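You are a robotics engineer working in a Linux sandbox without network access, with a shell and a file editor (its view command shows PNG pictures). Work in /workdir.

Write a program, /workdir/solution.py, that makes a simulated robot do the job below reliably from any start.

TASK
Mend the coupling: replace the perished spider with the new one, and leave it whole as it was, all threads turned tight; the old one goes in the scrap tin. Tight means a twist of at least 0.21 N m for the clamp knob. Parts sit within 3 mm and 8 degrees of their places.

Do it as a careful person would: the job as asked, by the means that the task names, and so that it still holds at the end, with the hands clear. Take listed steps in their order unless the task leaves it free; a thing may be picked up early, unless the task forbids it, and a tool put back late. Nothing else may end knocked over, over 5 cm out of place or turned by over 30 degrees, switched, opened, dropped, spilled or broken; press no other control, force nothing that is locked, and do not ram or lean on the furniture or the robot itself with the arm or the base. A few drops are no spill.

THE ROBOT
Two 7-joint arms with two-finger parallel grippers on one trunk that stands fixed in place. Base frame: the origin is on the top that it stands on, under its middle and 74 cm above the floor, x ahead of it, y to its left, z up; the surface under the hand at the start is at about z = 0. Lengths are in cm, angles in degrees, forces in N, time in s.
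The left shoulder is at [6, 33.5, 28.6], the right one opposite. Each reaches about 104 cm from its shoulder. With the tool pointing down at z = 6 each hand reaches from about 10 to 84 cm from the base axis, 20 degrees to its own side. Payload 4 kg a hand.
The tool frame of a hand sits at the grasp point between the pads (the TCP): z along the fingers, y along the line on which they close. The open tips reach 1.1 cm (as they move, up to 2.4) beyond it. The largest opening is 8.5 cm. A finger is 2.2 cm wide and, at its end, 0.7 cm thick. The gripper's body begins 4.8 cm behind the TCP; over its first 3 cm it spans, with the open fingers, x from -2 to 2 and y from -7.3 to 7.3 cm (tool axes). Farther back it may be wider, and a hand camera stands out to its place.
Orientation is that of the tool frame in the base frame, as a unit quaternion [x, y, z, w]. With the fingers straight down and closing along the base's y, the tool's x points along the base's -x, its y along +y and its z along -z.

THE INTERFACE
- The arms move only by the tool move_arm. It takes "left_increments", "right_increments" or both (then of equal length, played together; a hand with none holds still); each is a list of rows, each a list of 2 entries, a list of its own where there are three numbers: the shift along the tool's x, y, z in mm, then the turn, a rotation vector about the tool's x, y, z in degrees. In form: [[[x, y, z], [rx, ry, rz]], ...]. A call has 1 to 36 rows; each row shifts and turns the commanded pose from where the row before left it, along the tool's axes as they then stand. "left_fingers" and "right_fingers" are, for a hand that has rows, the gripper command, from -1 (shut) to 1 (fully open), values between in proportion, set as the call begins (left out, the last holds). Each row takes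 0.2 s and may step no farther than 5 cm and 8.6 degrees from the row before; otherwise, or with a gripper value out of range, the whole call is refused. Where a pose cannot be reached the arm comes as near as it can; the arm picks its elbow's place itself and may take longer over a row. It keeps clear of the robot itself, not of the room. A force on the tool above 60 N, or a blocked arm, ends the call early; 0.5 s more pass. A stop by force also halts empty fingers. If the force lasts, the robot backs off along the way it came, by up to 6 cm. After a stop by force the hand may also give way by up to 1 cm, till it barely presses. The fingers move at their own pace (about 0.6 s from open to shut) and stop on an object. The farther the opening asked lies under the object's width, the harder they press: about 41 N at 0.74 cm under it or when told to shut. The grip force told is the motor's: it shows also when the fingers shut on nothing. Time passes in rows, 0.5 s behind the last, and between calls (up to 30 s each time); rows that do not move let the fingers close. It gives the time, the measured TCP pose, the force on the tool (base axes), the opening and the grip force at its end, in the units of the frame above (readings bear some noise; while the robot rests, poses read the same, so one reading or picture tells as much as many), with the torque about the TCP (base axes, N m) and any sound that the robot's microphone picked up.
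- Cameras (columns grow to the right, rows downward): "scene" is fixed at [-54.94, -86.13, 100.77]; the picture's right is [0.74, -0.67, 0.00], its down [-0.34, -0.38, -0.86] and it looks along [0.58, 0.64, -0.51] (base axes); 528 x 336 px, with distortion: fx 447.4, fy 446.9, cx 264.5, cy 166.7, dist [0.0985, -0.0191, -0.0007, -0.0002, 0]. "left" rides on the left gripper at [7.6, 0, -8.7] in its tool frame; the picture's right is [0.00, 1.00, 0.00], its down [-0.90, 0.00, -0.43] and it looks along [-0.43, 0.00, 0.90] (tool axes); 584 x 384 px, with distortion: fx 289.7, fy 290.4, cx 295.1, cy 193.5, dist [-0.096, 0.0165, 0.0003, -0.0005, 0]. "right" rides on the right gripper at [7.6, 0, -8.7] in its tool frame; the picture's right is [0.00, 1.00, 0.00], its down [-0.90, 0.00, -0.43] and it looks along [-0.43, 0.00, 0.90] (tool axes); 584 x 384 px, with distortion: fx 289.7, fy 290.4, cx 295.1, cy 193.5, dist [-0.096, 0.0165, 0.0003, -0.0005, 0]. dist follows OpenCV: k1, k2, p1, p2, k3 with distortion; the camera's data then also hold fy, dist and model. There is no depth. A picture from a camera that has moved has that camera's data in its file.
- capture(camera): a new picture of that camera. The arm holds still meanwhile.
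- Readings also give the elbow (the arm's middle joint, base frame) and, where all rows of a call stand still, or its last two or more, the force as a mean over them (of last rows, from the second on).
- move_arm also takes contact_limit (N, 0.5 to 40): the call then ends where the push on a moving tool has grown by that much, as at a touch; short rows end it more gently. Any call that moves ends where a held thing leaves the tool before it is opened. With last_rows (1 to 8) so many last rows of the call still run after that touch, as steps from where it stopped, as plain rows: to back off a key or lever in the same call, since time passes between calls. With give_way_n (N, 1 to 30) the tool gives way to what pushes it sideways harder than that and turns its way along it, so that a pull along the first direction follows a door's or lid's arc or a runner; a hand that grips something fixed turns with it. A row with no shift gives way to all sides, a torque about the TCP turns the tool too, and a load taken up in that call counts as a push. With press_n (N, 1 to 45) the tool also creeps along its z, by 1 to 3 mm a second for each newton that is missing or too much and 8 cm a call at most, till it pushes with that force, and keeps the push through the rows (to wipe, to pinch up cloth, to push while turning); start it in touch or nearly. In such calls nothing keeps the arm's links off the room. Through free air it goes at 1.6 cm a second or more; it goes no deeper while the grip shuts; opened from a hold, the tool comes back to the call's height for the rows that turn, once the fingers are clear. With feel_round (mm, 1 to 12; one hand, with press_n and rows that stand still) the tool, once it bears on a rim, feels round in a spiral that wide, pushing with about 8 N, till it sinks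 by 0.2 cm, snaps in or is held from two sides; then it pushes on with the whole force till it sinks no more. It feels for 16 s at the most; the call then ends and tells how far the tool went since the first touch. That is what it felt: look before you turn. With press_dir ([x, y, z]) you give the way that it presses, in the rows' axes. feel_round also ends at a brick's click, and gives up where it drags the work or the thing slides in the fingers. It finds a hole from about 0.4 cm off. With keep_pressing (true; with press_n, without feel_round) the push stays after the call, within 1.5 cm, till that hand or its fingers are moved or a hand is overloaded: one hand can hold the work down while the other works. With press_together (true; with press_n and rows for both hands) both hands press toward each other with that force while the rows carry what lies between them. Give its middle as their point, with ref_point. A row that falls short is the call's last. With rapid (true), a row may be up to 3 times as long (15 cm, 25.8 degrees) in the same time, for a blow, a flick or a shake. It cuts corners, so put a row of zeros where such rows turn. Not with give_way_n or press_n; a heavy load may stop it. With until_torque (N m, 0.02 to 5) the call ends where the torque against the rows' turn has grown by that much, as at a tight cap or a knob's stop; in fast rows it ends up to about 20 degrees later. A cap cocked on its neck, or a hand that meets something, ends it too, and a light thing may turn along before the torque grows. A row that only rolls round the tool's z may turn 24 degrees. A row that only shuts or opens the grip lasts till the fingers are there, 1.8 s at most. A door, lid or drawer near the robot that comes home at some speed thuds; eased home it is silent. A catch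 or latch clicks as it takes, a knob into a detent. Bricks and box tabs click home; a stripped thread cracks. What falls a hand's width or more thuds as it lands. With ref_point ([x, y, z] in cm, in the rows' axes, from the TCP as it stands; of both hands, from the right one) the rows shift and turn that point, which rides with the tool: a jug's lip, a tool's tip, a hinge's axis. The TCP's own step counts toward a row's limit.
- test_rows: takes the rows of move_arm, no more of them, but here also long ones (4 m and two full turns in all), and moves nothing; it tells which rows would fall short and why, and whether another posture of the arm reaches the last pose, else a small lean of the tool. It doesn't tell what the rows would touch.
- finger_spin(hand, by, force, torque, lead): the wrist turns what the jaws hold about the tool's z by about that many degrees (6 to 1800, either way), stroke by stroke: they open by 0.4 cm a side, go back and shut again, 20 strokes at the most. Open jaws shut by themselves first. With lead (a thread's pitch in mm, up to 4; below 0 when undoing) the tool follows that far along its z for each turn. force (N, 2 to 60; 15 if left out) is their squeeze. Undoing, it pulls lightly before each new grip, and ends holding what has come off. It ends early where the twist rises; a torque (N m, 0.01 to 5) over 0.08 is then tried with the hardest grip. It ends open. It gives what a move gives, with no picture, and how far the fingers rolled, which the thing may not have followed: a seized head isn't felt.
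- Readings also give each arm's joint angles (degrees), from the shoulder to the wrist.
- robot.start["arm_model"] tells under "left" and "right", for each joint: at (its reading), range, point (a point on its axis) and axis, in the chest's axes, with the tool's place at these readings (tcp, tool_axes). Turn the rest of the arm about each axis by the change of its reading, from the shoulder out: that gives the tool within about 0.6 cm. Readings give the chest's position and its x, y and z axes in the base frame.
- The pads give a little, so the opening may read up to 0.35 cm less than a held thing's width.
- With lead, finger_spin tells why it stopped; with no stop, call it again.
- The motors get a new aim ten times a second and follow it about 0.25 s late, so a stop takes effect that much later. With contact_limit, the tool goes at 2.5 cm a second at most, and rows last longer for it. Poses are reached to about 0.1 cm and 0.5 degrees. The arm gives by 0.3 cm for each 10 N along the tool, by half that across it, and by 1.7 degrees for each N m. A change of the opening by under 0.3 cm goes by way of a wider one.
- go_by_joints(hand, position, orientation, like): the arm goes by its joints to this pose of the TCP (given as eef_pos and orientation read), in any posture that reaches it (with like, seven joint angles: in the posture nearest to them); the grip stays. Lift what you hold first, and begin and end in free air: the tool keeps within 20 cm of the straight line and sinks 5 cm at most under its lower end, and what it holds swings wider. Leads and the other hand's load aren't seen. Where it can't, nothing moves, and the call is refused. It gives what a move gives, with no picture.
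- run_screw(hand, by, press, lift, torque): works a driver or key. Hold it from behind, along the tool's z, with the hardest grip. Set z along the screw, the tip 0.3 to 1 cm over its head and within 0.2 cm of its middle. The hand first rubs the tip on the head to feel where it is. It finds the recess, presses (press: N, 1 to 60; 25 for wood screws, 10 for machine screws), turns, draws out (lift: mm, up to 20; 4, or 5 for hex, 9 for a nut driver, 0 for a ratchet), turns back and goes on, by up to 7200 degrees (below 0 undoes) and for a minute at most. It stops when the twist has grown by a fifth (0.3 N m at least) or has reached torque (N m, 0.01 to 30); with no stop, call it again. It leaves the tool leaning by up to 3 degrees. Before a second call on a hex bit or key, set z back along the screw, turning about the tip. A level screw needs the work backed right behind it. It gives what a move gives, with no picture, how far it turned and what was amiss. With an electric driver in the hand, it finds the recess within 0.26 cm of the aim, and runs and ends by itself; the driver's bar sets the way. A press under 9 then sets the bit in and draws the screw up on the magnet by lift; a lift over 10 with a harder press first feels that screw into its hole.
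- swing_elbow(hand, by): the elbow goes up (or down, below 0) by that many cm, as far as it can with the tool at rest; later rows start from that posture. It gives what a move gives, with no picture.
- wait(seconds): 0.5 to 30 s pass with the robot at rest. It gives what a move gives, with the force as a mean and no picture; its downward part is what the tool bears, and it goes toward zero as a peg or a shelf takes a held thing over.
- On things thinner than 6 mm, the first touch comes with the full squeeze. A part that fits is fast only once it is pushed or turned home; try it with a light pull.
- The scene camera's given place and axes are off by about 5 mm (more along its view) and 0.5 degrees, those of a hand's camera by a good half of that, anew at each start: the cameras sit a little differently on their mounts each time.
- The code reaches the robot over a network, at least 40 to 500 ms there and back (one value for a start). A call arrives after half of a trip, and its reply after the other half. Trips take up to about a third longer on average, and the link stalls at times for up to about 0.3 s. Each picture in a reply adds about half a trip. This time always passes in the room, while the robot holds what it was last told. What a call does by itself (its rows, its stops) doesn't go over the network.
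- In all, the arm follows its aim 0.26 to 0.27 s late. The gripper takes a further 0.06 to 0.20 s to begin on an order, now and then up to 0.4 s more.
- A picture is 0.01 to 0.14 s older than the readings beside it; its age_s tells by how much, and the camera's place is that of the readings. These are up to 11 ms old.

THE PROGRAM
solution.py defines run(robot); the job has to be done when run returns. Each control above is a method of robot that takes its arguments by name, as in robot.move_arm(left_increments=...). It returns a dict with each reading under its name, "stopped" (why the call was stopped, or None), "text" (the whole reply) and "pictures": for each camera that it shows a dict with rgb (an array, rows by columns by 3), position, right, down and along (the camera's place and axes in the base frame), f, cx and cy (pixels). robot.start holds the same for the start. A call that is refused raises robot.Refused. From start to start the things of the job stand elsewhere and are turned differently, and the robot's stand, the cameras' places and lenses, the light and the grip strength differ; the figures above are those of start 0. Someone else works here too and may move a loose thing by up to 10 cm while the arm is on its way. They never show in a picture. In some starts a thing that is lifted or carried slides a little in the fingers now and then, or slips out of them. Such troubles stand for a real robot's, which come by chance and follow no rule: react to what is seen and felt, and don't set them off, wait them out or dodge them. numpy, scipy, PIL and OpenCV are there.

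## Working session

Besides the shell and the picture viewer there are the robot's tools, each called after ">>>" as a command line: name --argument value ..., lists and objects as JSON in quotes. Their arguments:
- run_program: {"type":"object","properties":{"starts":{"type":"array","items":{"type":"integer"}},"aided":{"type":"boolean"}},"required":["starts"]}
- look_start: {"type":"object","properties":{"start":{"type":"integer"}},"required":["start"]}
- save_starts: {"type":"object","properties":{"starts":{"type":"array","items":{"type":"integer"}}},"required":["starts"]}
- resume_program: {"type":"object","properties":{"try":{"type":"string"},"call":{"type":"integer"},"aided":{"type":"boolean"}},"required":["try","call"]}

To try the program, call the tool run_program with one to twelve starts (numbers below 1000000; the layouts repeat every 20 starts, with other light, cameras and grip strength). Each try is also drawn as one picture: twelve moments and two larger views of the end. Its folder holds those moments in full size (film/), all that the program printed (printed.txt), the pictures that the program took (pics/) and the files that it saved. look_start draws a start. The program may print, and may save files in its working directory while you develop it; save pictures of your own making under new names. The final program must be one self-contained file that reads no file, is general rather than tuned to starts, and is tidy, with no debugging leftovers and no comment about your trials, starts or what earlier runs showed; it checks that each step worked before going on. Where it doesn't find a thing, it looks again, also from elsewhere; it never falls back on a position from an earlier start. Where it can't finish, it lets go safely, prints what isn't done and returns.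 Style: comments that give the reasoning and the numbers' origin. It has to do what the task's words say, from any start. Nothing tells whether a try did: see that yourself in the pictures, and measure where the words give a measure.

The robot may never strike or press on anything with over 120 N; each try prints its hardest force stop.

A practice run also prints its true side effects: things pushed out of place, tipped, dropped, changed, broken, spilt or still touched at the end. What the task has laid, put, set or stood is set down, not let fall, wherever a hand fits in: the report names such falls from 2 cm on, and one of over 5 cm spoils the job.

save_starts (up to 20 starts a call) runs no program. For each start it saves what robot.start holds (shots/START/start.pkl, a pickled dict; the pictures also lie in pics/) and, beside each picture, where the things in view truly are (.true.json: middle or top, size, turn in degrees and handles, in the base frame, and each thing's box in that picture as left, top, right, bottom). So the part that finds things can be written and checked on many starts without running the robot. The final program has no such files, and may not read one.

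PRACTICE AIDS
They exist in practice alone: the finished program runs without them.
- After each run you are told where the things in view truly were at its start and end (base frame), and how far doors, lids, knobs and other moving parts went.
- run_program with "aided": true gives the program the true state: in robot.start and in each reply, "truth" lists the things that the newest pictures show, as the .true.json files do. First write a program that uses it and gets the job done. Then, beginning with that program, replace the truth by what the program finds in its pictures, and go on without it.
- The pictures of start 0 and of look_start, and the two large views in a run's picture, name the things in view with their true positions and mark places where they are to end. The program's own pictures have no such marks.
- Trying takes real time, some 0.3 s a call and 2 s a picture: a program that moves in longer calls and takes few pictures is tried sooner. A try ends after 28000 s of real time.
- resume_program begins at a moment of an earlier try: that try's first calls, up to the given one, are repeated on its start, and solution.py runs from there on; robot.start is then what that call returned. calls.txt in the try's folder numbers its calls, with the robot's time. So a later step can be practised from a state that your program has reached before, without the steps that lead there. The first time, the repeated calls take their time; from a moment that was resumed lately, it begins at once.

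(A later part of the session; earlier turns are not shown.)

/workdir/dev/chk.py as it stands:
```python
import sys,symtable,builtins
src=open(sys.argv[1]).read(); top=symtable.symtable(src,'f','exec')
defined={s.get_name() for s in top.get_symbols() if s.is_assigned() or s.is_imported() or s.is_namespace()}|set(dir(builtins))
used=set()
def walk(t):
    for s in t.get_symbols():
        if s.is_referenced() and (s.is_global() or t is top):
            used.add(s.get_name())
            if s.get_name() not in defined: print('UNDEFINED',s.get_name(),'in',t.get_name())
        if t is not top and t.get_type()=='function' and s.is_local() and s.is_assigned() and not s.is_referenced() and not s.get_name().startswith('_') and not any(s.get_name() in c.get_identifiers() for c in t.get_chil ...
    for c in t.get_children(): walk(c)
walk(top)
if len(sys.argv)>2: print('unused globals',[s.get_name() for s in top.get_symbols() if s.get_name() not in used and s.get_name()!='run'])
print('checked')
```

```bash
cd /workdir; ls; wc -l src/*.py; cat mk.sh; ls dev
```

```text
__pycache__
dev
mk.sh
pics
runs
shots
solution.py
src
start0
tmp
   82 src/a_base.py
  105 src/b_view.py
   89 src/c_pump.py
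  223 src/d_shape.py
  108 src/e_parts.py
  191 src/f_hand.py
  210 src/g_bench.py
  545 src/h_job.py
 1553 total
#!/bin/bash
# mk.sh [extra files]: builds solution.py
cd /workdir; cat src/*.py "$@" > solution.py; python3 dev/chk.py solution.py | grep UNDEF | grep -v "in top"; python3 -m py_compile solution.py; wc -l solution.py
ba0.py
ba1.py
chk.py
crop.py
drop.py
e1.py
e2.py
e3.py
e4.py
e5.py
e6.py
e7.py
e8.py
ed.py
h.py
lg.sh
lib0.py
lib1.py
lib2.py
mont.py
short.py
st.py
state.py
t1.py
t10.py
t11.py
t12.py
t13.py
t14.py
t15.py
t2.py
t3.py
t4.py
t5.py
t6.py
t7.py
t8.py
t9.py
vis.py
wrap.py
x1.py
x2.py
x3.py
x4.py
```

```bash
cd /workdir; cat src/a_*.py src/b_*.py src/c_*.py
```

```text
import itertools
import math
from contextlib import suppress
from dataclasses import dataclass, replace
from functools import cached_property, lru_cache
from typing import Callable

import cv2
import numpy as np
from scipy.optimize import least_squares
from scipy.spatial.transform import Rotation

# ---------------------------------------------------------------- geometry
# Lengths are in cm and angles in degrees. A pose is a 4 x 4 matrix in the base frame.

UP = np.array([0.0, 0.0, 1.0])


def frame(place=(0, 0, 0), axes=np.eye(3)):
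    pose = np.eye(4)
    pose[:3, :3], pose[:3, 3] = axes, place
    return pose


def turn(order, *angles):
    """Turns about the moving axes named in order ('Z', 'ZYX', ...), as a matrix."""
    return Rotation.from_euler(order, angles if len(angles) > 1 else angles[0], degrees=True).as_matrix()


def apply(pose, points):
    return np.asarray(points, float) @ pose[:3, :3].T + pose[:3, 3]


def inverse(pose):
    return frame(-pose[:3, :3].T @ pose[:3, 3], pose[:3, :3].T)


def at(xy, z):
    return np.array([xy[0], xy[1], z], float)


def shifted(pose, by):
    return frame(pose[:3, 3] + by, pose[:3, :3])


def nudged(pose, step):
    """The pose shifted by step[:3] and turned about its own origin by the rotation vector step[3:]."""
    return frame(pose[:3, 3] + step[:3], Rotation.from_rotvec(np.radians(step[3:6])).as_matrix() @ pose[:3, :3])


def unit(v):
    return v / (np.linalg.norm(v, axis=-1, keepdims=True) + 1e-12)


def wrap(angle, period=360.0):
    return (angle + period / 2) % period - period / 2


def bearing(v):
    return math.degrees(math.atan2(v[1], v[0]))


def heading(angle):
    return np.array([math.cos(math.radians(angle)), math.sin(math.radians(angle)), 0.0])


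def apart(a, b):
    """Distance on the table's plane."""
    return math.hypot(a[0] - b[0], a[1] - b[1])


def angle_between(a, b):
    return math.degrees(math.acos(np.clip(unit(a) @ unit(b), -1, 1)))


def tilt(pose):
    return angle_between(pose[:3, 2], UP)


def ramp(x, low, high):
    return np.clip((x - low) / (high - low), 0, 1)


# ---------------------------------------------------------------- pictures

class View:
    """A picture of a hand camera, with the pose of the tool that carried it."""

    def __init__(self, picture, tool, mount, opening, balance):
        self.rgb = (picture["rgb"] * balance).astype(np.float32)
        self.focal = np.array([picture["f"], picture.get("fy", picture["f"])])
        self.centre = np.array([picture["cx"], picture["cy"]])
        self.dist = np.array(picture.get("dist", np.zeros(5)), float)
        self.tool, self.camera, self.opening = tool, tool @ mount, opening
        self.layers = {}

    def project(self, points, camera=None):
        camera = self.camera if camera is None else camera
        q = (points - camera[:3, 3]) @ camera[:3, :3]
        depth = np.maximum(q[..., 2], 0.5)
        x, y = q[..., 0] / depth, q[..., 1] / depth
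        k1, k2, p1, p2, k3 = self.dist
        r2 = np.minimum(x * x + y * y, 3.0)  # past the picture's corners the lens model would fold back
        g = 1 + r2 * (k1 + r2 * (k2 + r2 * k3))
        return self.centre + self.focal * np.stack([x * g + 2 * p1 * x * y + p2 * (r2 + 2 * x * x),
                                                    y * g + p1 * (r2 + 2 * y * y) + 2 * p2 * x * y], -1)

    def pixels_per_cm(self, point):
        return self.focal[0] / max((point - self.camera[:3, 3]) @ self.camera[:3, 2], 1.0)

    @staticmethod
    def sample(image, uv, how=cv2.INTER_LINEAR):
        """The image's values at a 2-D array of pixel places; zero outside."""
        uv = np.clip(uv, -50, 2000).astype(np.float32)
        return cv2.remap(image, uv[..., 0], uv[..., 1], how)

    def plan(self, image, middle, half, step):
        """The image laid out on the level plane through middle; also each cell's place in the base frame."""
        ticks = np.arange(-round(half / step), round(half / step) + 1) * step
        grid = middle + np.stack(np.broadcast_arrays(ticks[None, :], ticks[:, None], 0.0), -1)
        return self.sample(image, self.project(grid)), grid

    @cached_property
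    def open_sight(self):
        """1 where the picture shows the room, 0 where the hand's own fingers hide it."""
        mask = np.ones(self.rgb.shape[:2], np.float32)
        inner, tip = self.opening / 2, fingertip(self.opening)
        for side in (-1, 1):
            # The pad (2.2 wide, 3.8 long), then the links that run from its back to the palm.
            for corners in ([(inner, tip), (inner + 0.8, tip), (inner, tip - 3.8), (inner + 1.5, tip - 3.8)],
                            [(inner + 0.2, tip - 3.6), (inner + 2.6, tip - 3.6), (0.9, -5.5), (5.5, -5.5)]):
                half = 1.15 if corners[0][1] == tip else 1.9
                solid = apply(self.tool, [(x, side * y, z) for x in (-half, half) for y, z in corners])
                cv2.fillConvexPoly(mask, cv2.convexHull(self.project(solid).round().astype(np.int32)), 0)
        mask[:2], mask[-2:], mask[:, :2], mask[:, -2:] = 0, 0, 0, 0
        return mask

    def sees(self, points):
        return self.sample(self.open_sight, self.project(np.atleast_2d(points))[None])[0] > 0.99

    @cached_property
    def smooth(self):
        return cv2.GaussianBlur(self.rgb, (0, 0), 0.7)

    def layer(self, measure):
        """A measure of the whole picture, worked out once."""
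        if measure not in self.layers:
            self.layers[measure] = measure(self).astype(np.float32)
        return self.layers[measure]


def fingertip(opening):
    """How far the tips reach beyond the TCP: 1.1 when open, 2.4 when shut, on links 5.7 long."""
    return 1.1 + 5.715 * (math.sqrt(1 - (min(opening, 8.5) / 11.43 - 0.099) ** 2) - 0.764)



# Colours, each as a likeness from 0 to 1. Once a camera is balanced on the board's wood, red / green and
# blue / green are: wood 1.16 and 0.73, steel 1 and 1, table 0.94 and 0.93, perished rubber 1.14 and 0.96,
# new rubber 1.22 and 0.4, knob 2 and 0.96. Each ramp lies between a thing and what it must be told from.
WOOD = np.array([174.0, 150.0, 109.0])


def greenness(view):
    r, g, b = cv2.split(view.smooth)
    return ramp((g - (r + b) / 2 - np.maximum(r - g, 0)) / (g + 15), 0.04, 0.16)


def redness(view):
    r, g, b = cv2.split(view.smooth)
    return ramp((r - 2 * g + b) / (r + 40), 0.1, 0.3)


def yellowness(view):
    _, g, b = cv2.split(view.smooth)
    return ramp((g - b) / (g + 15), 0.3, 0.48)


def greyness(view):
    r, g, b = cv2.split(cv2.GaussianBlur(view.rgb, (0, 0), 1.2))
    return ramp((r - b) / (r + 15), 0.25, 0.12) * ramp((g - (r + b) / 2) / (g + 15), 0.05, 0.025)


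def brownness(view):
    r, g, b = cv2.split(view.smooth)
    dark = ramp(g / cv2.GaussianBlur(g, (0, 0), 30), 0.95, 0.7)
    return dark * ramp((g - b) / (g + 10), 0.17, 0.1) * ramp((r - g) / (r + 10), 0.02, 0.06) * (1 - view.layer(redness))

# ---------------------------------------------------------------- the pump, and the camera's place on the hand

# The pump's frame lies on the board, on the shaft's axis, with x along the short side of its foot.
BOLTS = np.array([[x, y, 1.35] for x in (-3.75, 3.75) for y in (-5.25, 5.25)])
BOARD = 1.4  # the board's thickness


def bolt_map(view, middle, half, step):
    """Per cell of a plan: how much it looks like a steel bolt head, 1 cm across, on the green foot."""
    green, grid = view.plan(view.layer(greenness) * view.open_sight, middle, half, step)
    blue = view.plan(view.smooth[..., 2], middle, half, step)[0]
    radius = np.hypot(*np.mgrid[-1:1.001:step, -1:1.001:step])
    head, around = [(m / m.sum()).astype(np.float32) for m in (radius < 0.4, (radius > 0.7) & (radius < 1.0))]
    brighter = cv2.filter2D(blue, -1, head) / (cv2.filter2D(blue, -1, around) + 5)
    return np.maximum(cv2.filter2D(green, -1, around - head), 0) * ramp(brighter, 1.0, 1.5), blue, grid


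def find_pump(view):
    """The pump's rough pose from the rectangle of its bolts with the red knob over it, or None.
    The pumps drawn on the leaflet have another size and no knob standing 13 cm above them."""
    step = 0.2
    heads, _, grid = bolt_map(view, at(view.tool[:3, 3], BOARD + BOLTS[0, 2]), 50, step)
    heads = cv2.dilate(heads, np.ones((3, 3)))
    knob = view.plan(cv2.dilate(view.layer(redness), np.ones((9, 9))), at(view.tool[:3, 3], BOARD + 14.2), 50, step)[0]
    best = 0.3, None
    for yaw in range(-90, 90, 3):
        four = np.sort([np.roll(heads, (-round(y / step), -round(x / step)), (0, 1))
                        for x, y, _ in BOLTS @ turn("Z", yaw).T], axis=0)
        score = (0.7 * four[1] + 0.3 * four.mean(0)) * knob  # the stack may hide one bolt
        cell = np.unravel_index(score.argmax(), score.shape)
        if score[cell] > best[0]:
            best = score[cell], frame(at(grid[cell], BOARD), turn("Z", yaw))
    return best[1]


def white_balance(view, pump):
    """Gains that give the bare wood beside the pump its known hue; the brightness is left as it is."""
    spots = apply(pump, [(x, side * y, 0) for x in range(-12, 13, 2) for y in range(10, 30, 2) for side in (-1, 1)])
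    gains = WOOD / np.median(view.sample(view.smooth, view.project(spots[view.sees(spots)])[None])[0], axis=0)
    return gains / gains[1]


def sight_bolts(view, pump, within):
    """(point in the pump's frame, pixel) for each bolt that is wholly seen near its expected place."""
    found, step = [], 0.05
    for bolt, place in zip(BOLTS, apply(pump, BOLTS)):
        heads, blue, grid = bolt_map(view, place, within + 1.1, step)
        heads[np.linalg.norm(grid - place, axis=-1) > within] = 0
        cell = np.unravel_index(heads.argmax(), heads.shape)
        if heads[cell] < 0.4:
            continue
        middle = grid[cell]
        for _ in range(3):  # the middle of what is brighter than the paint around it
            off = np.linalg.norm(grid - middle, axis=-1)
            paint, steel = np.median(blue[(off > 0.75) & (off < 1.0)]), np.median(blue[off < 0.35])
            weight = ramp(blue, 0.75 * paint + 0.25 * steel, 0.35 * paint + 0.65 * steel + 1) * (off < 0.85)
            middle = np.tensordot(weight, grid, 2) / (weight.sum() + 1e-9)
        if 0.55 < weight.sum() * step ** 2 < 1.35:  # a whole head covers about 0.9 cm^2
            found.append((bolt, view.project(middle)))
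    return found


def sight_knob(view, pump):
    """Likewise for the mouth of the knob's bore, which ties down the shaft's axis high above the bolts."""
    seat = pump @ frame(UP * KNOB.seat)
    guess = slide_to_edges(view, KNOB, [seat @ frame(axes=axes) for axes in list(attitudes(KNOB))[:6]], 1.5)[0]
    pose, borne_out = fit(KNOB, guess, [view], [1, 1, 0.3, 0.3, 0.3, 10])
    mouth = UP * KNOB.shape.top(frame())
    return [(UP * KNOB.seat + mouth, view.project(apply(pose, mouth)))] if borne_out > 0.5 else []


def adjust(sightings, pump, mount, sigma):
    """Bundle adjustment: the pump's pose and the camera's mount that best explain the sightings,
    given as (view, point in the pump's frame, pixel). sigma: how far the pump's x, y and yaw and the mount's
    six freedoms may be off. Also returns the median miss in pixels."""

    def poses(x):
        return nudged(pump, np.r_[x[:2], 0, 0, 0, x[2]]), nudged(mount, x[3:])

    def misses(x):
        there, camera = poses(x * sigma)
        return np.concatenate([view.project(apply(there, point), view.tool @ camera) - pixel
                               for view, point, pixel in sightings])

    noise = 0.3  # pixels
    x = least_squares(lambda x: np.r_[misses(x) / noise, x], np.zeros(9), loss="soft_l1").x
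    return *poses(x * sigma), float(np.median(np.abs(misses(x))))
```

```bash
cd /workdir; cat src/d_*.py src/e_*.py
```

```text
# ---------------------------------------------------------------- shapes, and fitting them to pictures

def outline(radius, count=48):
    """A closed curve round the axis; radius is a number or a function of the angle in radians."""
    a = np.arange(count) * 2 * math.pi / count
    return (radius(a) if callable(radius) else np.full(count, radius))[:, None] * np.c_[np.cos(a), np.sin(a)]


def rounded_box(half_x, half_y, corner):
    quarter = [corner * heading(a)[:2] for a in range(0, 360, 15)] + [corner * heading(0)[:2]]
    return np.array([np.array(sign) * (half_x - corner, half_y - corner) + q
                     for k, sign in enumerate([(1, 1), (-1, 1), (-1, -1), (1, -1)]) for q in quarter[6 * k:6 * k + 7]])


def turned(points, angle):
    return np.array(points, float) @ turn("Z", angle)[:2, :2].T


class Shape:
    """A solid made of upright prisms, (outline, bottom, top), and the edges by which it is recognised.
    Marks are further lines drawn on it, (outline, height, +1 if on an upper face or -1 if on a lower one)."""
    CELL = 0.05

    def __init__(self, prisms, marks=(), spacing=0.16):
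        self.rims = [np.array([[(*q, z) for q in line] for z in (low, high)]) for line, low, high in prisms]
        self.corners = np.concatenate([rims.reshape(-1, 3) for rims in self.rims])
        self.radius, self.spacing = np.linalg.norm(self.corners, axis=1).max(), spacing
        self.origin = self.corners.min(0) - 3 * self.CELL
        self.solid = np.zeros(((self.corners.max(0) - self.origin) / self.CELL + 4).astype(int), bool)
        heights = self.origin[2] + self.CELL * np.arange(self.solid.shape[2])
        for line, low, high in prisms:
            face = np.zeros(self.solid.shape[:2], np.uint8)
            cv2.fillPoly(face, [((line - self.origin[:2])[:, ::-1] / self.CELL * 16).round().astype(np.int32)], 1, shift=4)
            self.solid |= (cv2.erode(face, np.ones((3, 3))) > 0)[:, :, None] & (heights >= low) & (heights <= high)
        edges = []  # point, direction, the normals of the two faces that meet there, and whether they meet sharply
        for line, low, high in prisms:
            for point, along, normal in self.walk(line, spacing):
                edges += [(at(point, low), along, normal, -UP, 1), (at(point, high), along, normal, UP, 1)]
            normals = np.cross(unit(np.c_[np.roll(line, -1, 0) - line, np.zeros(len(line))]), UP)
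            for point, before, after in zip(line, np.roll(normals, 1, 0), normals):
                edges += [(at(point, z), UP, before, after, int(before @ after < 0.8))
                          for z in np.arange(low + spacing / 2, high, spacing)]
        # Where prisms touch or overlap, their rims are no edges of the whole.
        edges = [e for e in edges if not self.contains(e[0] + 0.12 * np.array([e[2] - e[3], e[3] - e[2], e[2] + e[3]])).any()
                 or not e[4] and not self.contains(e[0] + 0.12 * e[2])]
        for line, z, side in marks:
            edges += [(at(point, z), along, side * UP, side * UP, 1) for point, along, _ in self.walk(line, spacing)]
        self.points, self.along, self.normal_a, self.normal_b, self.sharp = map(np.array, zip(*edges))

    @staticmethod
    def walk(line, spacing):
        """Evenly spaced points along a closed line that runs anticlockwise, with direction and outward normal."""
        sides = np.roll(line, -1, 0) - line
        lengths = np.linalg.norm(sides, axis=1)
        ends = np.cumsum(lengths)
        count = round(ends[-1] / spacing)
        for s in (np.arange(count) + 0.5) * ends[-1] / count:
            i = np.searchsorted(ends, s)
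            along = at(sides[i] / lengths[i], 0)
            yield line[i] + along[:2] * (s - ends[i] + lengths[i]), along, np.cross(along, UP)

    def contains(self, points):
        cell = np.clip(((points - self.origin) / self.CELL + 0.5).astype(int), 0, np.array(self.solid.shape) - 1)
        return self.solid[cell[..., 0], cell[..., 1], cell[..., 2]]

    def edges(self, pose, view, every=1):
        """The edge points that the view shows: their places in the shape's frame, their pixels, their
        normals in the picture, and whether they are on the silhouette."""
        to_eye = unit(apply(inverse(pose), view.camera[:3, 3]) - self.points)
        a, b = (self.normal_a * to_eye).sum(1), (self.normal_b * to_eye).sum(1)
        keep = np.flatnonzero(np.where(self.sharp, np.maximum(a, b) > 0.05, a * b < 0))[::every]
        start = self.points[keep] + 0.05 * unit(self.normal_a + self.normal_b)[keep]
        ray = to_eye[keep, None] * np.linspace(0.15, 2 * self.radius, 60)[:, None]
        seen = ~self.contains(start[:, None] + ray).any(1)
        keep, start, ray = keep[seen], start[seen], ray[seen]
        outer = ~self.contains(start[:, None] - ray).any(1) & ((a * b)[keep] < 0)
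        points = self.points[keep]
        pixels = view.project(apply(pose, points))
        along = view.project(apply(pose, points + 0.02 * self.along[keep])) - pixels
        shown = view.sample(view.open_sight, pixels[None])[0] > 0.99 if len(keep) else outer
        return points[shown], pixels[shown], (unit(along)[:, ::-1] * (1, -1))[shown], outer[shown]

    def silhouette(self, pose, view, corner, size):
        """The shape as a mask in a square cut from the picture."""
        mask = np.zeros((size, size), np.uint8)
        for rims in self.rims:
            low, high = ((view.project(apply(pose, rims)) - corner) * 16).round().astype(np.int32)
            for face in [low, high, *np.stack([low, high, np.roll(high, 1, 0), np.roll(low, 1, 0)], 1)]:
                cv2.fillPoly(mask, [face], 1, shift=4)
        return mask

    def bottom(self, pose):
        return (self.corners @ pose[2, :3]).min() + pose[2, 3]

    def top(self, pose):
        return (self.corners @ pose[2, :3]).max() + pose[2, 3]

    def resting(self, place, axes, support):
        """The pose in which the shape, turned so, rests at this place on a support of that height."""
        return frame(at(place, support - self.bottom(frame(axes=axes))), axes)


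def edge_tensor(view):
    """Per pixel the products of the gradients, (xx, xy, yy), relative to the local brightness and summed
    over the three colours and the two differences of hue, which shadows leave nearly alone."""
    light = cv2.GaussianBlur(view.rgb.mean(2), (0, 0), 4) + 25
    r, g, b = cv2.split(view.smooth)
    hues = [np.log((c + 15) / (g + 15)) for c in (r, b)]
    tensor = np.zeros_like(view.rgb)
    for layer, gain in [(c, 1 / light) for c in (r, g, b)] + [(hue, 1.0) for hue in hues]:
        gx, gy = (cv2.Scharr(layer, cv2.CV_32F, *order) / 32 * gain for order in ((1, 0), (0, 1)))
        tensor += cv2.merge([gx * gx, gx * gy, gy * gy])
    return tensor


FAINT, CLEAR = 0.012, 0.045  # edge strengths: the wood's grain stays about the first, true edges pass the second


def strength_across(tensor, nx, ny):
    """An edge's strength across the direction (nx, ny); edges that run another way count for little."""
    across = nx * nx * tensor[..., 0] + 2 * nx * ny * tensor[..., 1] + ny * ny * tensor[..., 2]
    return np.sqrt(np.maximum(across - 2 * (tensor[..., 0] + tensor[..., 2] - across), 0))


def nearest_edges(view, part, pose, reach):
    """For each edge point of the part, the best edge in the picture along its normal, within about reach pixels."""
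    points, pixels, normals, outer = part.shape.edges(pose, view)
    if len(points) < 10:
        return None
    steps = np.arange(-2 * reach - 0.5, 2 * reach + 0.51, 0.25)
    tensor = view.sample(view.layer(edge_tensor), pixels[:, None] + steps[:, None] * normals[:, None], cv2.INTER_CUBIC)
    strength = cv2.GaussianBlur(strength_across(tensor, normals[:, :1], normals[:, 1:]), (9, 1), 1.5)
    before, middle, after = strength[:, :-2], strength[:, 1:-1], strength[:, 2:]
    merit = np.sqrt(middle) * np.exp(-0.5 * (steps[1:-1] / reach) ** 2) * (middle >= before) * (middle > after)
    best = np.arange(len(points)), merit.argmax(1)
    bend = np.maximum(2 * middle[best] - before[best] - after[best], 1e-9)
    offset = steps[1:-1][best[1]] + 0.125 * np.clip((after[best] - before[best]) / bend, -1, 1)
    weight = ramp(middle[best], FAINT, CLEAR) * (merit[best] > 0)
    return points, normals, (pixels * normals).sum(1) + offset, weight, outer


def fit(part, pose, views, sigma, axes=np.eye(3)):
    """Moves the pose till the part's edges lie on those of the pictures; sigma says how far it may go along
    and about each of the axes. Returns the pose and the share of its edges that the pictures bear out."""
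    freedoms = np.kron(np.eye(2), axes) * sigma
    step = np.zeros(6)
    for reach in (4, 3, 2, 1.5, 1.2):
        matches = [(view, m) for view in views if (m := nearest_edges(view, part, nudged(pose, freedoms @ step), reach))]
        if not matches:
            return pose, 0.0
        weight = np.concatenate([m[3] for _, m in matches])

        def misses(x):
            there = nudged(pose, freedoms @ x)
            return np.concatenate([(view.project(apply(there, m[0])) * m[1]).sum(1) - m[2] for view, m in matches])

        miss = misses(step)
        slope = np.stack([misses(step + 0.01 * d) - miss for d in np.eye(6)], 1) / 0.01
        change = np.zeros(6)
        for _ in range(6):  # neighbouring points err alike, so each counts as if it were good to only a pixel
            w = weight / (1 + ((miss + slope @ change) / (0.4 * reach)) ** 2) ** 2
            change = np.linalg.solve(slope.T @ (w[:, None] * slope) + np.eye(6), -slope.T @ (w * miss) - step)
        step = step + change
    outer = np.concatenate([m[4] for _, m in matches])
    borne_out = weight * np.exp(-0.5 * misses(step) ** 2)
    return nudged(pose, freedoms @ step), float(np.average(borne_out, weights=np.where(outer, 1.0, 0.6)))


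def cut_out(image, corner, size):
    return cv2.warpAffine(image, np.c_[np.eye(2), -corner], (size, size))


def accounts_for(part, pose, view):
    """How well the pose accounts for its patch of the picture, 0 to 1: the silhouette has to cover the part's
    colour and no more, and the edges seen inside it have to be the part's own."""
    scale = view.pixels_per_cm(pose[:3, 3])
    size = 2 * math.ceil(1.6 * part.shape.radius * scale)
    corner = view.project(pose[:3, 3]).round() - size // 2
    body = part.shape.silhouette(pose, view, corner, size)
    outside = cv2.distanceTransform(1 - body, cv2.DIST_L2, 3)
    shown = cut_out(view.open_sight, corner, size)
    colour = cut_out(view.layer(part.colour), corner, size) * shown * (outside < 0.3 * part.size * scale)
    overlap = (colour * body).sum() / (np.maximum(colour, body * (0.3 + 0.7 * shown)).sum() + 1)
    tensor = cut_out(view.layer(edge_tensor), corner, size)
    edges = ramp(np.sqrt(tensor[..., 0] + tensor[..., 2]), 2 * FAINT, 2 * CLEAR) * shown * (outside < 2)
    own = np.zeros_like(body)
    for pixel, normal in zip(*part.shape.edges(pose, view)[1:3]):
        along = normal[::-1] * (1, -1) * part.shape.spacing * scale / 2
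        cv2.line(own, *[((pixel - corner + d) * 16).round().astype(int) for d in (-along, along)], 1, 3, shift=4)
    return float(overlap * (edges * own).sum() / (edges.sum() + 1))


def slide_to_edges(view, part, poses, within):
    """Slides each pose across the picture, by up to within cm, to where its edges agree best with the
    picture's. Returns them best first; they keep their heights."""
    middle = poses[0][:3, 3]
    scale = view.pixels_per_cm(middle)
    shrink = max(1, round(scale / 8))  # a step of about 1.3 mm is fine enough to start a fit
    span = math.ceil(within * scale / shrink)
    half = span + math.ceil(1.5 * (part.shape.radius + 1) * scale / shrink)
    corner = view.project(middle).round() - half * shrink
    size = (2 * half + 1) * shrink
    tensor = cut_out(view.layer(edge_tensor), corner, size)
    widen = np.ones((shrink + 1 | 1,) * 2)
    maps = [cv2.GaussianBlur(cv2.dilate(ramp(strength_across(tensor, *heading(a)[:2]), FAINT, 2 * CLEAR).astype(np.float32),
                                        widen)[::shrink, ::shrink], (3, 3), 0.8) for a in range(0, 180, 15)]
    results = []
    for pose in poses:
        _, pixels, normals, outer = part.shape.edges(pose, view, every=3)
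        cells = np.clip(((pixels - corner) / shrink).round().astype(int) - span, 0, 2 * (half - span))
        ways = (np.degrees(np.arctan2(normals[:, 1], normals[:, 0])) / 15).round().astype(int) % 12
        weights = np.where(outer, 1.0, 0.6)
        total = np.zeros((2 * span + 1,) * 2, np.float32)
        for (u, v), way, weight in zip(cells, ways, weights):
            total += weight * maps[way][v:v + 2 * span + 1, u:u + 2 * span + 1]
        _, score, _, where = cv2.minMaxLoc(total)
        place = pose[:3, 3]
        slope = (view.project(place + np.eye(3)[:2]) - view.project(place - np.eye(3)[:2])).T / 2
        shift = np.linalg.solve(slope, (np.array(where) - span) * shrink)
        results.append(((score - 0.25 * weights.sum()) / math.sqrt(weights.sum() + 3), shifted(pose, at(shift, 0))))
    return [pose for _, pose in sorted(results, key=lambda r: -r[0])]



# ---------------------------------------------------------------- the things of the job
# Their sizes were measured in the hand camera's pictures. Each has its origin at its middle and z along
# its bore; x points along a leg, a jaw or a lobe.

LEG_WIDTH = 0.84


def spider_shape():
    leg = np.array([(1.02, -1), (2.67, -1), (2.67, 1), (1.02, 1)]) * (1, LEG_WIDTH / 2)
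    return Shape([(np.concatenate([turned(leg, a) for a in range(0, 360, 60)]), -0.65, 0.65)],
                 [(outline(0.5), 0.65, 1), (outline(0.5), -0.65, -1)])


def knob_shape():
    head = outline(lambda a: 1.41 + 0.18 * np.cos(6 * a), 72)
    return Shape([(head, -0.18, 1.18), (outline(0.875), -1.2, -0.18)],
                 [(outline(0.41), 1.18, 1), (outline(0.41), -1.2, -1)])


def hub_shape():
    jaw = [(1.15, 0)] + [2.5 * heading(a)[:2] for a in np.linspace(-18, 18, 5)]
    pulley = [(outline(2.86), 1.9, 2.05), (outline(2.1), 0.8, 1.9), (outline(2.86), 0.62, 0.8)]
    return Shape(pulley + [(outline(2.5), -0.66, 0.62)] + [(turned(jaw, a), -1.95, -0.66) for a in (0, 120, 240)],
                 [(outline(0.45), 2.05, 1), (outline(0.45), -0.66, -1)])


def tin_shape():
    outer, inner = rounded_box(5.0, 6.0, 0.8), rounded_box(4.7, 5.7, 0.5)
    wall = np.concatenate([outer, outer[:1], inner[:1], inner[::-1]])
    return Shape([(outer, -1.4, -1.0), (wall, -1.0, 1.4)], [(rounded_box(4.5, 5.5, 0.5), -1.0, 1)], spacing=0.4)


@dataclass(eq=False)
class Part:
    name: str
    shape: Shape
    colour: Callable
    period: int  # it looks the same after a turn by this angle
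    size: float  # its radius, as seen from above
    sure: float  # a score that other things do not reach, while the part itself gets about 0.2 more
    rests: tuple = (0,)  # slants of its axis at which it can be laid down
    pinch: float = 0.0  # the point on its axis that the pads close on
    bite: float = 0.3  # how far the fingertips reach past that point
    seat: float = 0.0  # the height of its middle over the board when it is on the pump
    bore: float = 0.0  # where on its axis the shaft enters it
    ends: tuple = ()  # points at which it can be pinched along its axis

    @property
    def legged(self):
        """A spider has no upper side, and is held by the tips of two legs."""
        return self.shape is SPIDER

    def normal(self, pose):
        return pose @ FLIP if self.legged and pose[2, 2] < 0 else pose


FLIP = frame(axes=turn("X", 180))
SPIDER = spider_shape()
KNOB = Part("clamp knob", knob_shape(), redness, period=60, size=1.5, sure=0.5, rests=(0, 55, 90, 180),
            pinch=0.5, bite=0.75, seat=13.2, bore=-1.2, ends=((0, 0, 0),))
HUB = Part("pulley hub", hub_shape(), greyness, period=120, size=2.85, sure=0.56, rests=(0, 88, 100, 180),
           pinch=1.0, bite=0.95, seat=9.95, bore=-0.66, ends=tuple(2 * heading(a) for a in (0, 120, 240)))
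NEW = Part("new spider", SPIDER, yellowness, period=60, size=2.65, sure=0.45, rests=(0, 30, 55), seat=8.5, bore=-0.65)
OLD = replace(NEW, name="perished spider", colour=brownness)
TIN = Part("scrap tin", tin_shape(), greyness, period=180, size=6.0, sure=0.42)


def attitudes(part):
    """Orientations that cover, in steps of about 20 degrees, all the ways in which the part may lie."""
    for slant in range(0, 1 if part is TIN else 91 if part.legged else 181, 20):
        for way in np.linspace(0, 360, max(1, round(18 * math.sin(math.radians(slant)))), endpoint=False):
            for spin in range(0, part.period, 20 if slant else 10):
                yield turn("ZYZ", way, slant, spin - way)


def blobs(views, part, height):
    """(merit, place) of each patch of the part's colour and size that all views put on this level."""
    middle, step = at(views[0].tool[:3, 3], height), part.size / 6
    radius = np.hypot(*np.mgrid[-10:11, -10:11]) / 6
    inside, around = [(m / m.sum()).astype(np.float32) for m in (radius < 0.8, (radius > 1.2) & (radius < 1.7))]
    plans = [view.plan(view.layer(part.colour) * view.open_sight, middle, 50, step) for view in views]
    merit = np.min([cv2.filter2D(likeness, -1, inside - 0.7 * around) for likeness, _ in plans], axis=0)
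    peaks = np.argwhere((merit >= cv2.dilate(merit, np.ones((9, 9)))) & (merit > 0.15))
    return [(merit[i, j], plans[0][1][i, j]) for i, j in peaks]


def recognise(part, views, guesses, within):
    """The best of the guessed poses once they are slid and fitted to the pictures, and its score, 0 to 1.
    A guess rests on something, so a fit that sinks far under it counts for less."""
    best = guesses[0], 0.0
    sigma = [1, 1, 0.02, 0.01, 0.01, 15] if part is TIN else [1, 1, 0.5, 10, 10, 15]  # the tin only ever stands flat
    for guess in guesses[:1] + [pose for view in views for pose in slide_to_edges(view, part, guesses, within)[:12]]:
        pose, borne_out = fit(part, guess, views, sigma)
        sunk = part.shape.bottom(guess) - part.shape.bottom(pose)
        score = math.sqrt(borne_out * np.mean([accounts_for(part, pose, view) for view in views])) * ramp(sunk, 3, 0.7)
        best = max(best, (pose, score), key=lambda found: found[1])
    return best


def recognise_near(part, views, pose):
    """As recognise, for a part that is thought to be at about this pose but may be turned or upside down."""
    guesses = [pose @ frame(axes=turn("Z", spin)) for spin in range(0, part.period, 10)]
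    found = [recognise(part, views, guesses, 1.0)]
    if part in (KNOB, HUB):
        found.append(recognise(part, views, [guess @ FLIP for guess in guesses], 1.0))
    return max(found, key=lambda f: f[1])
```

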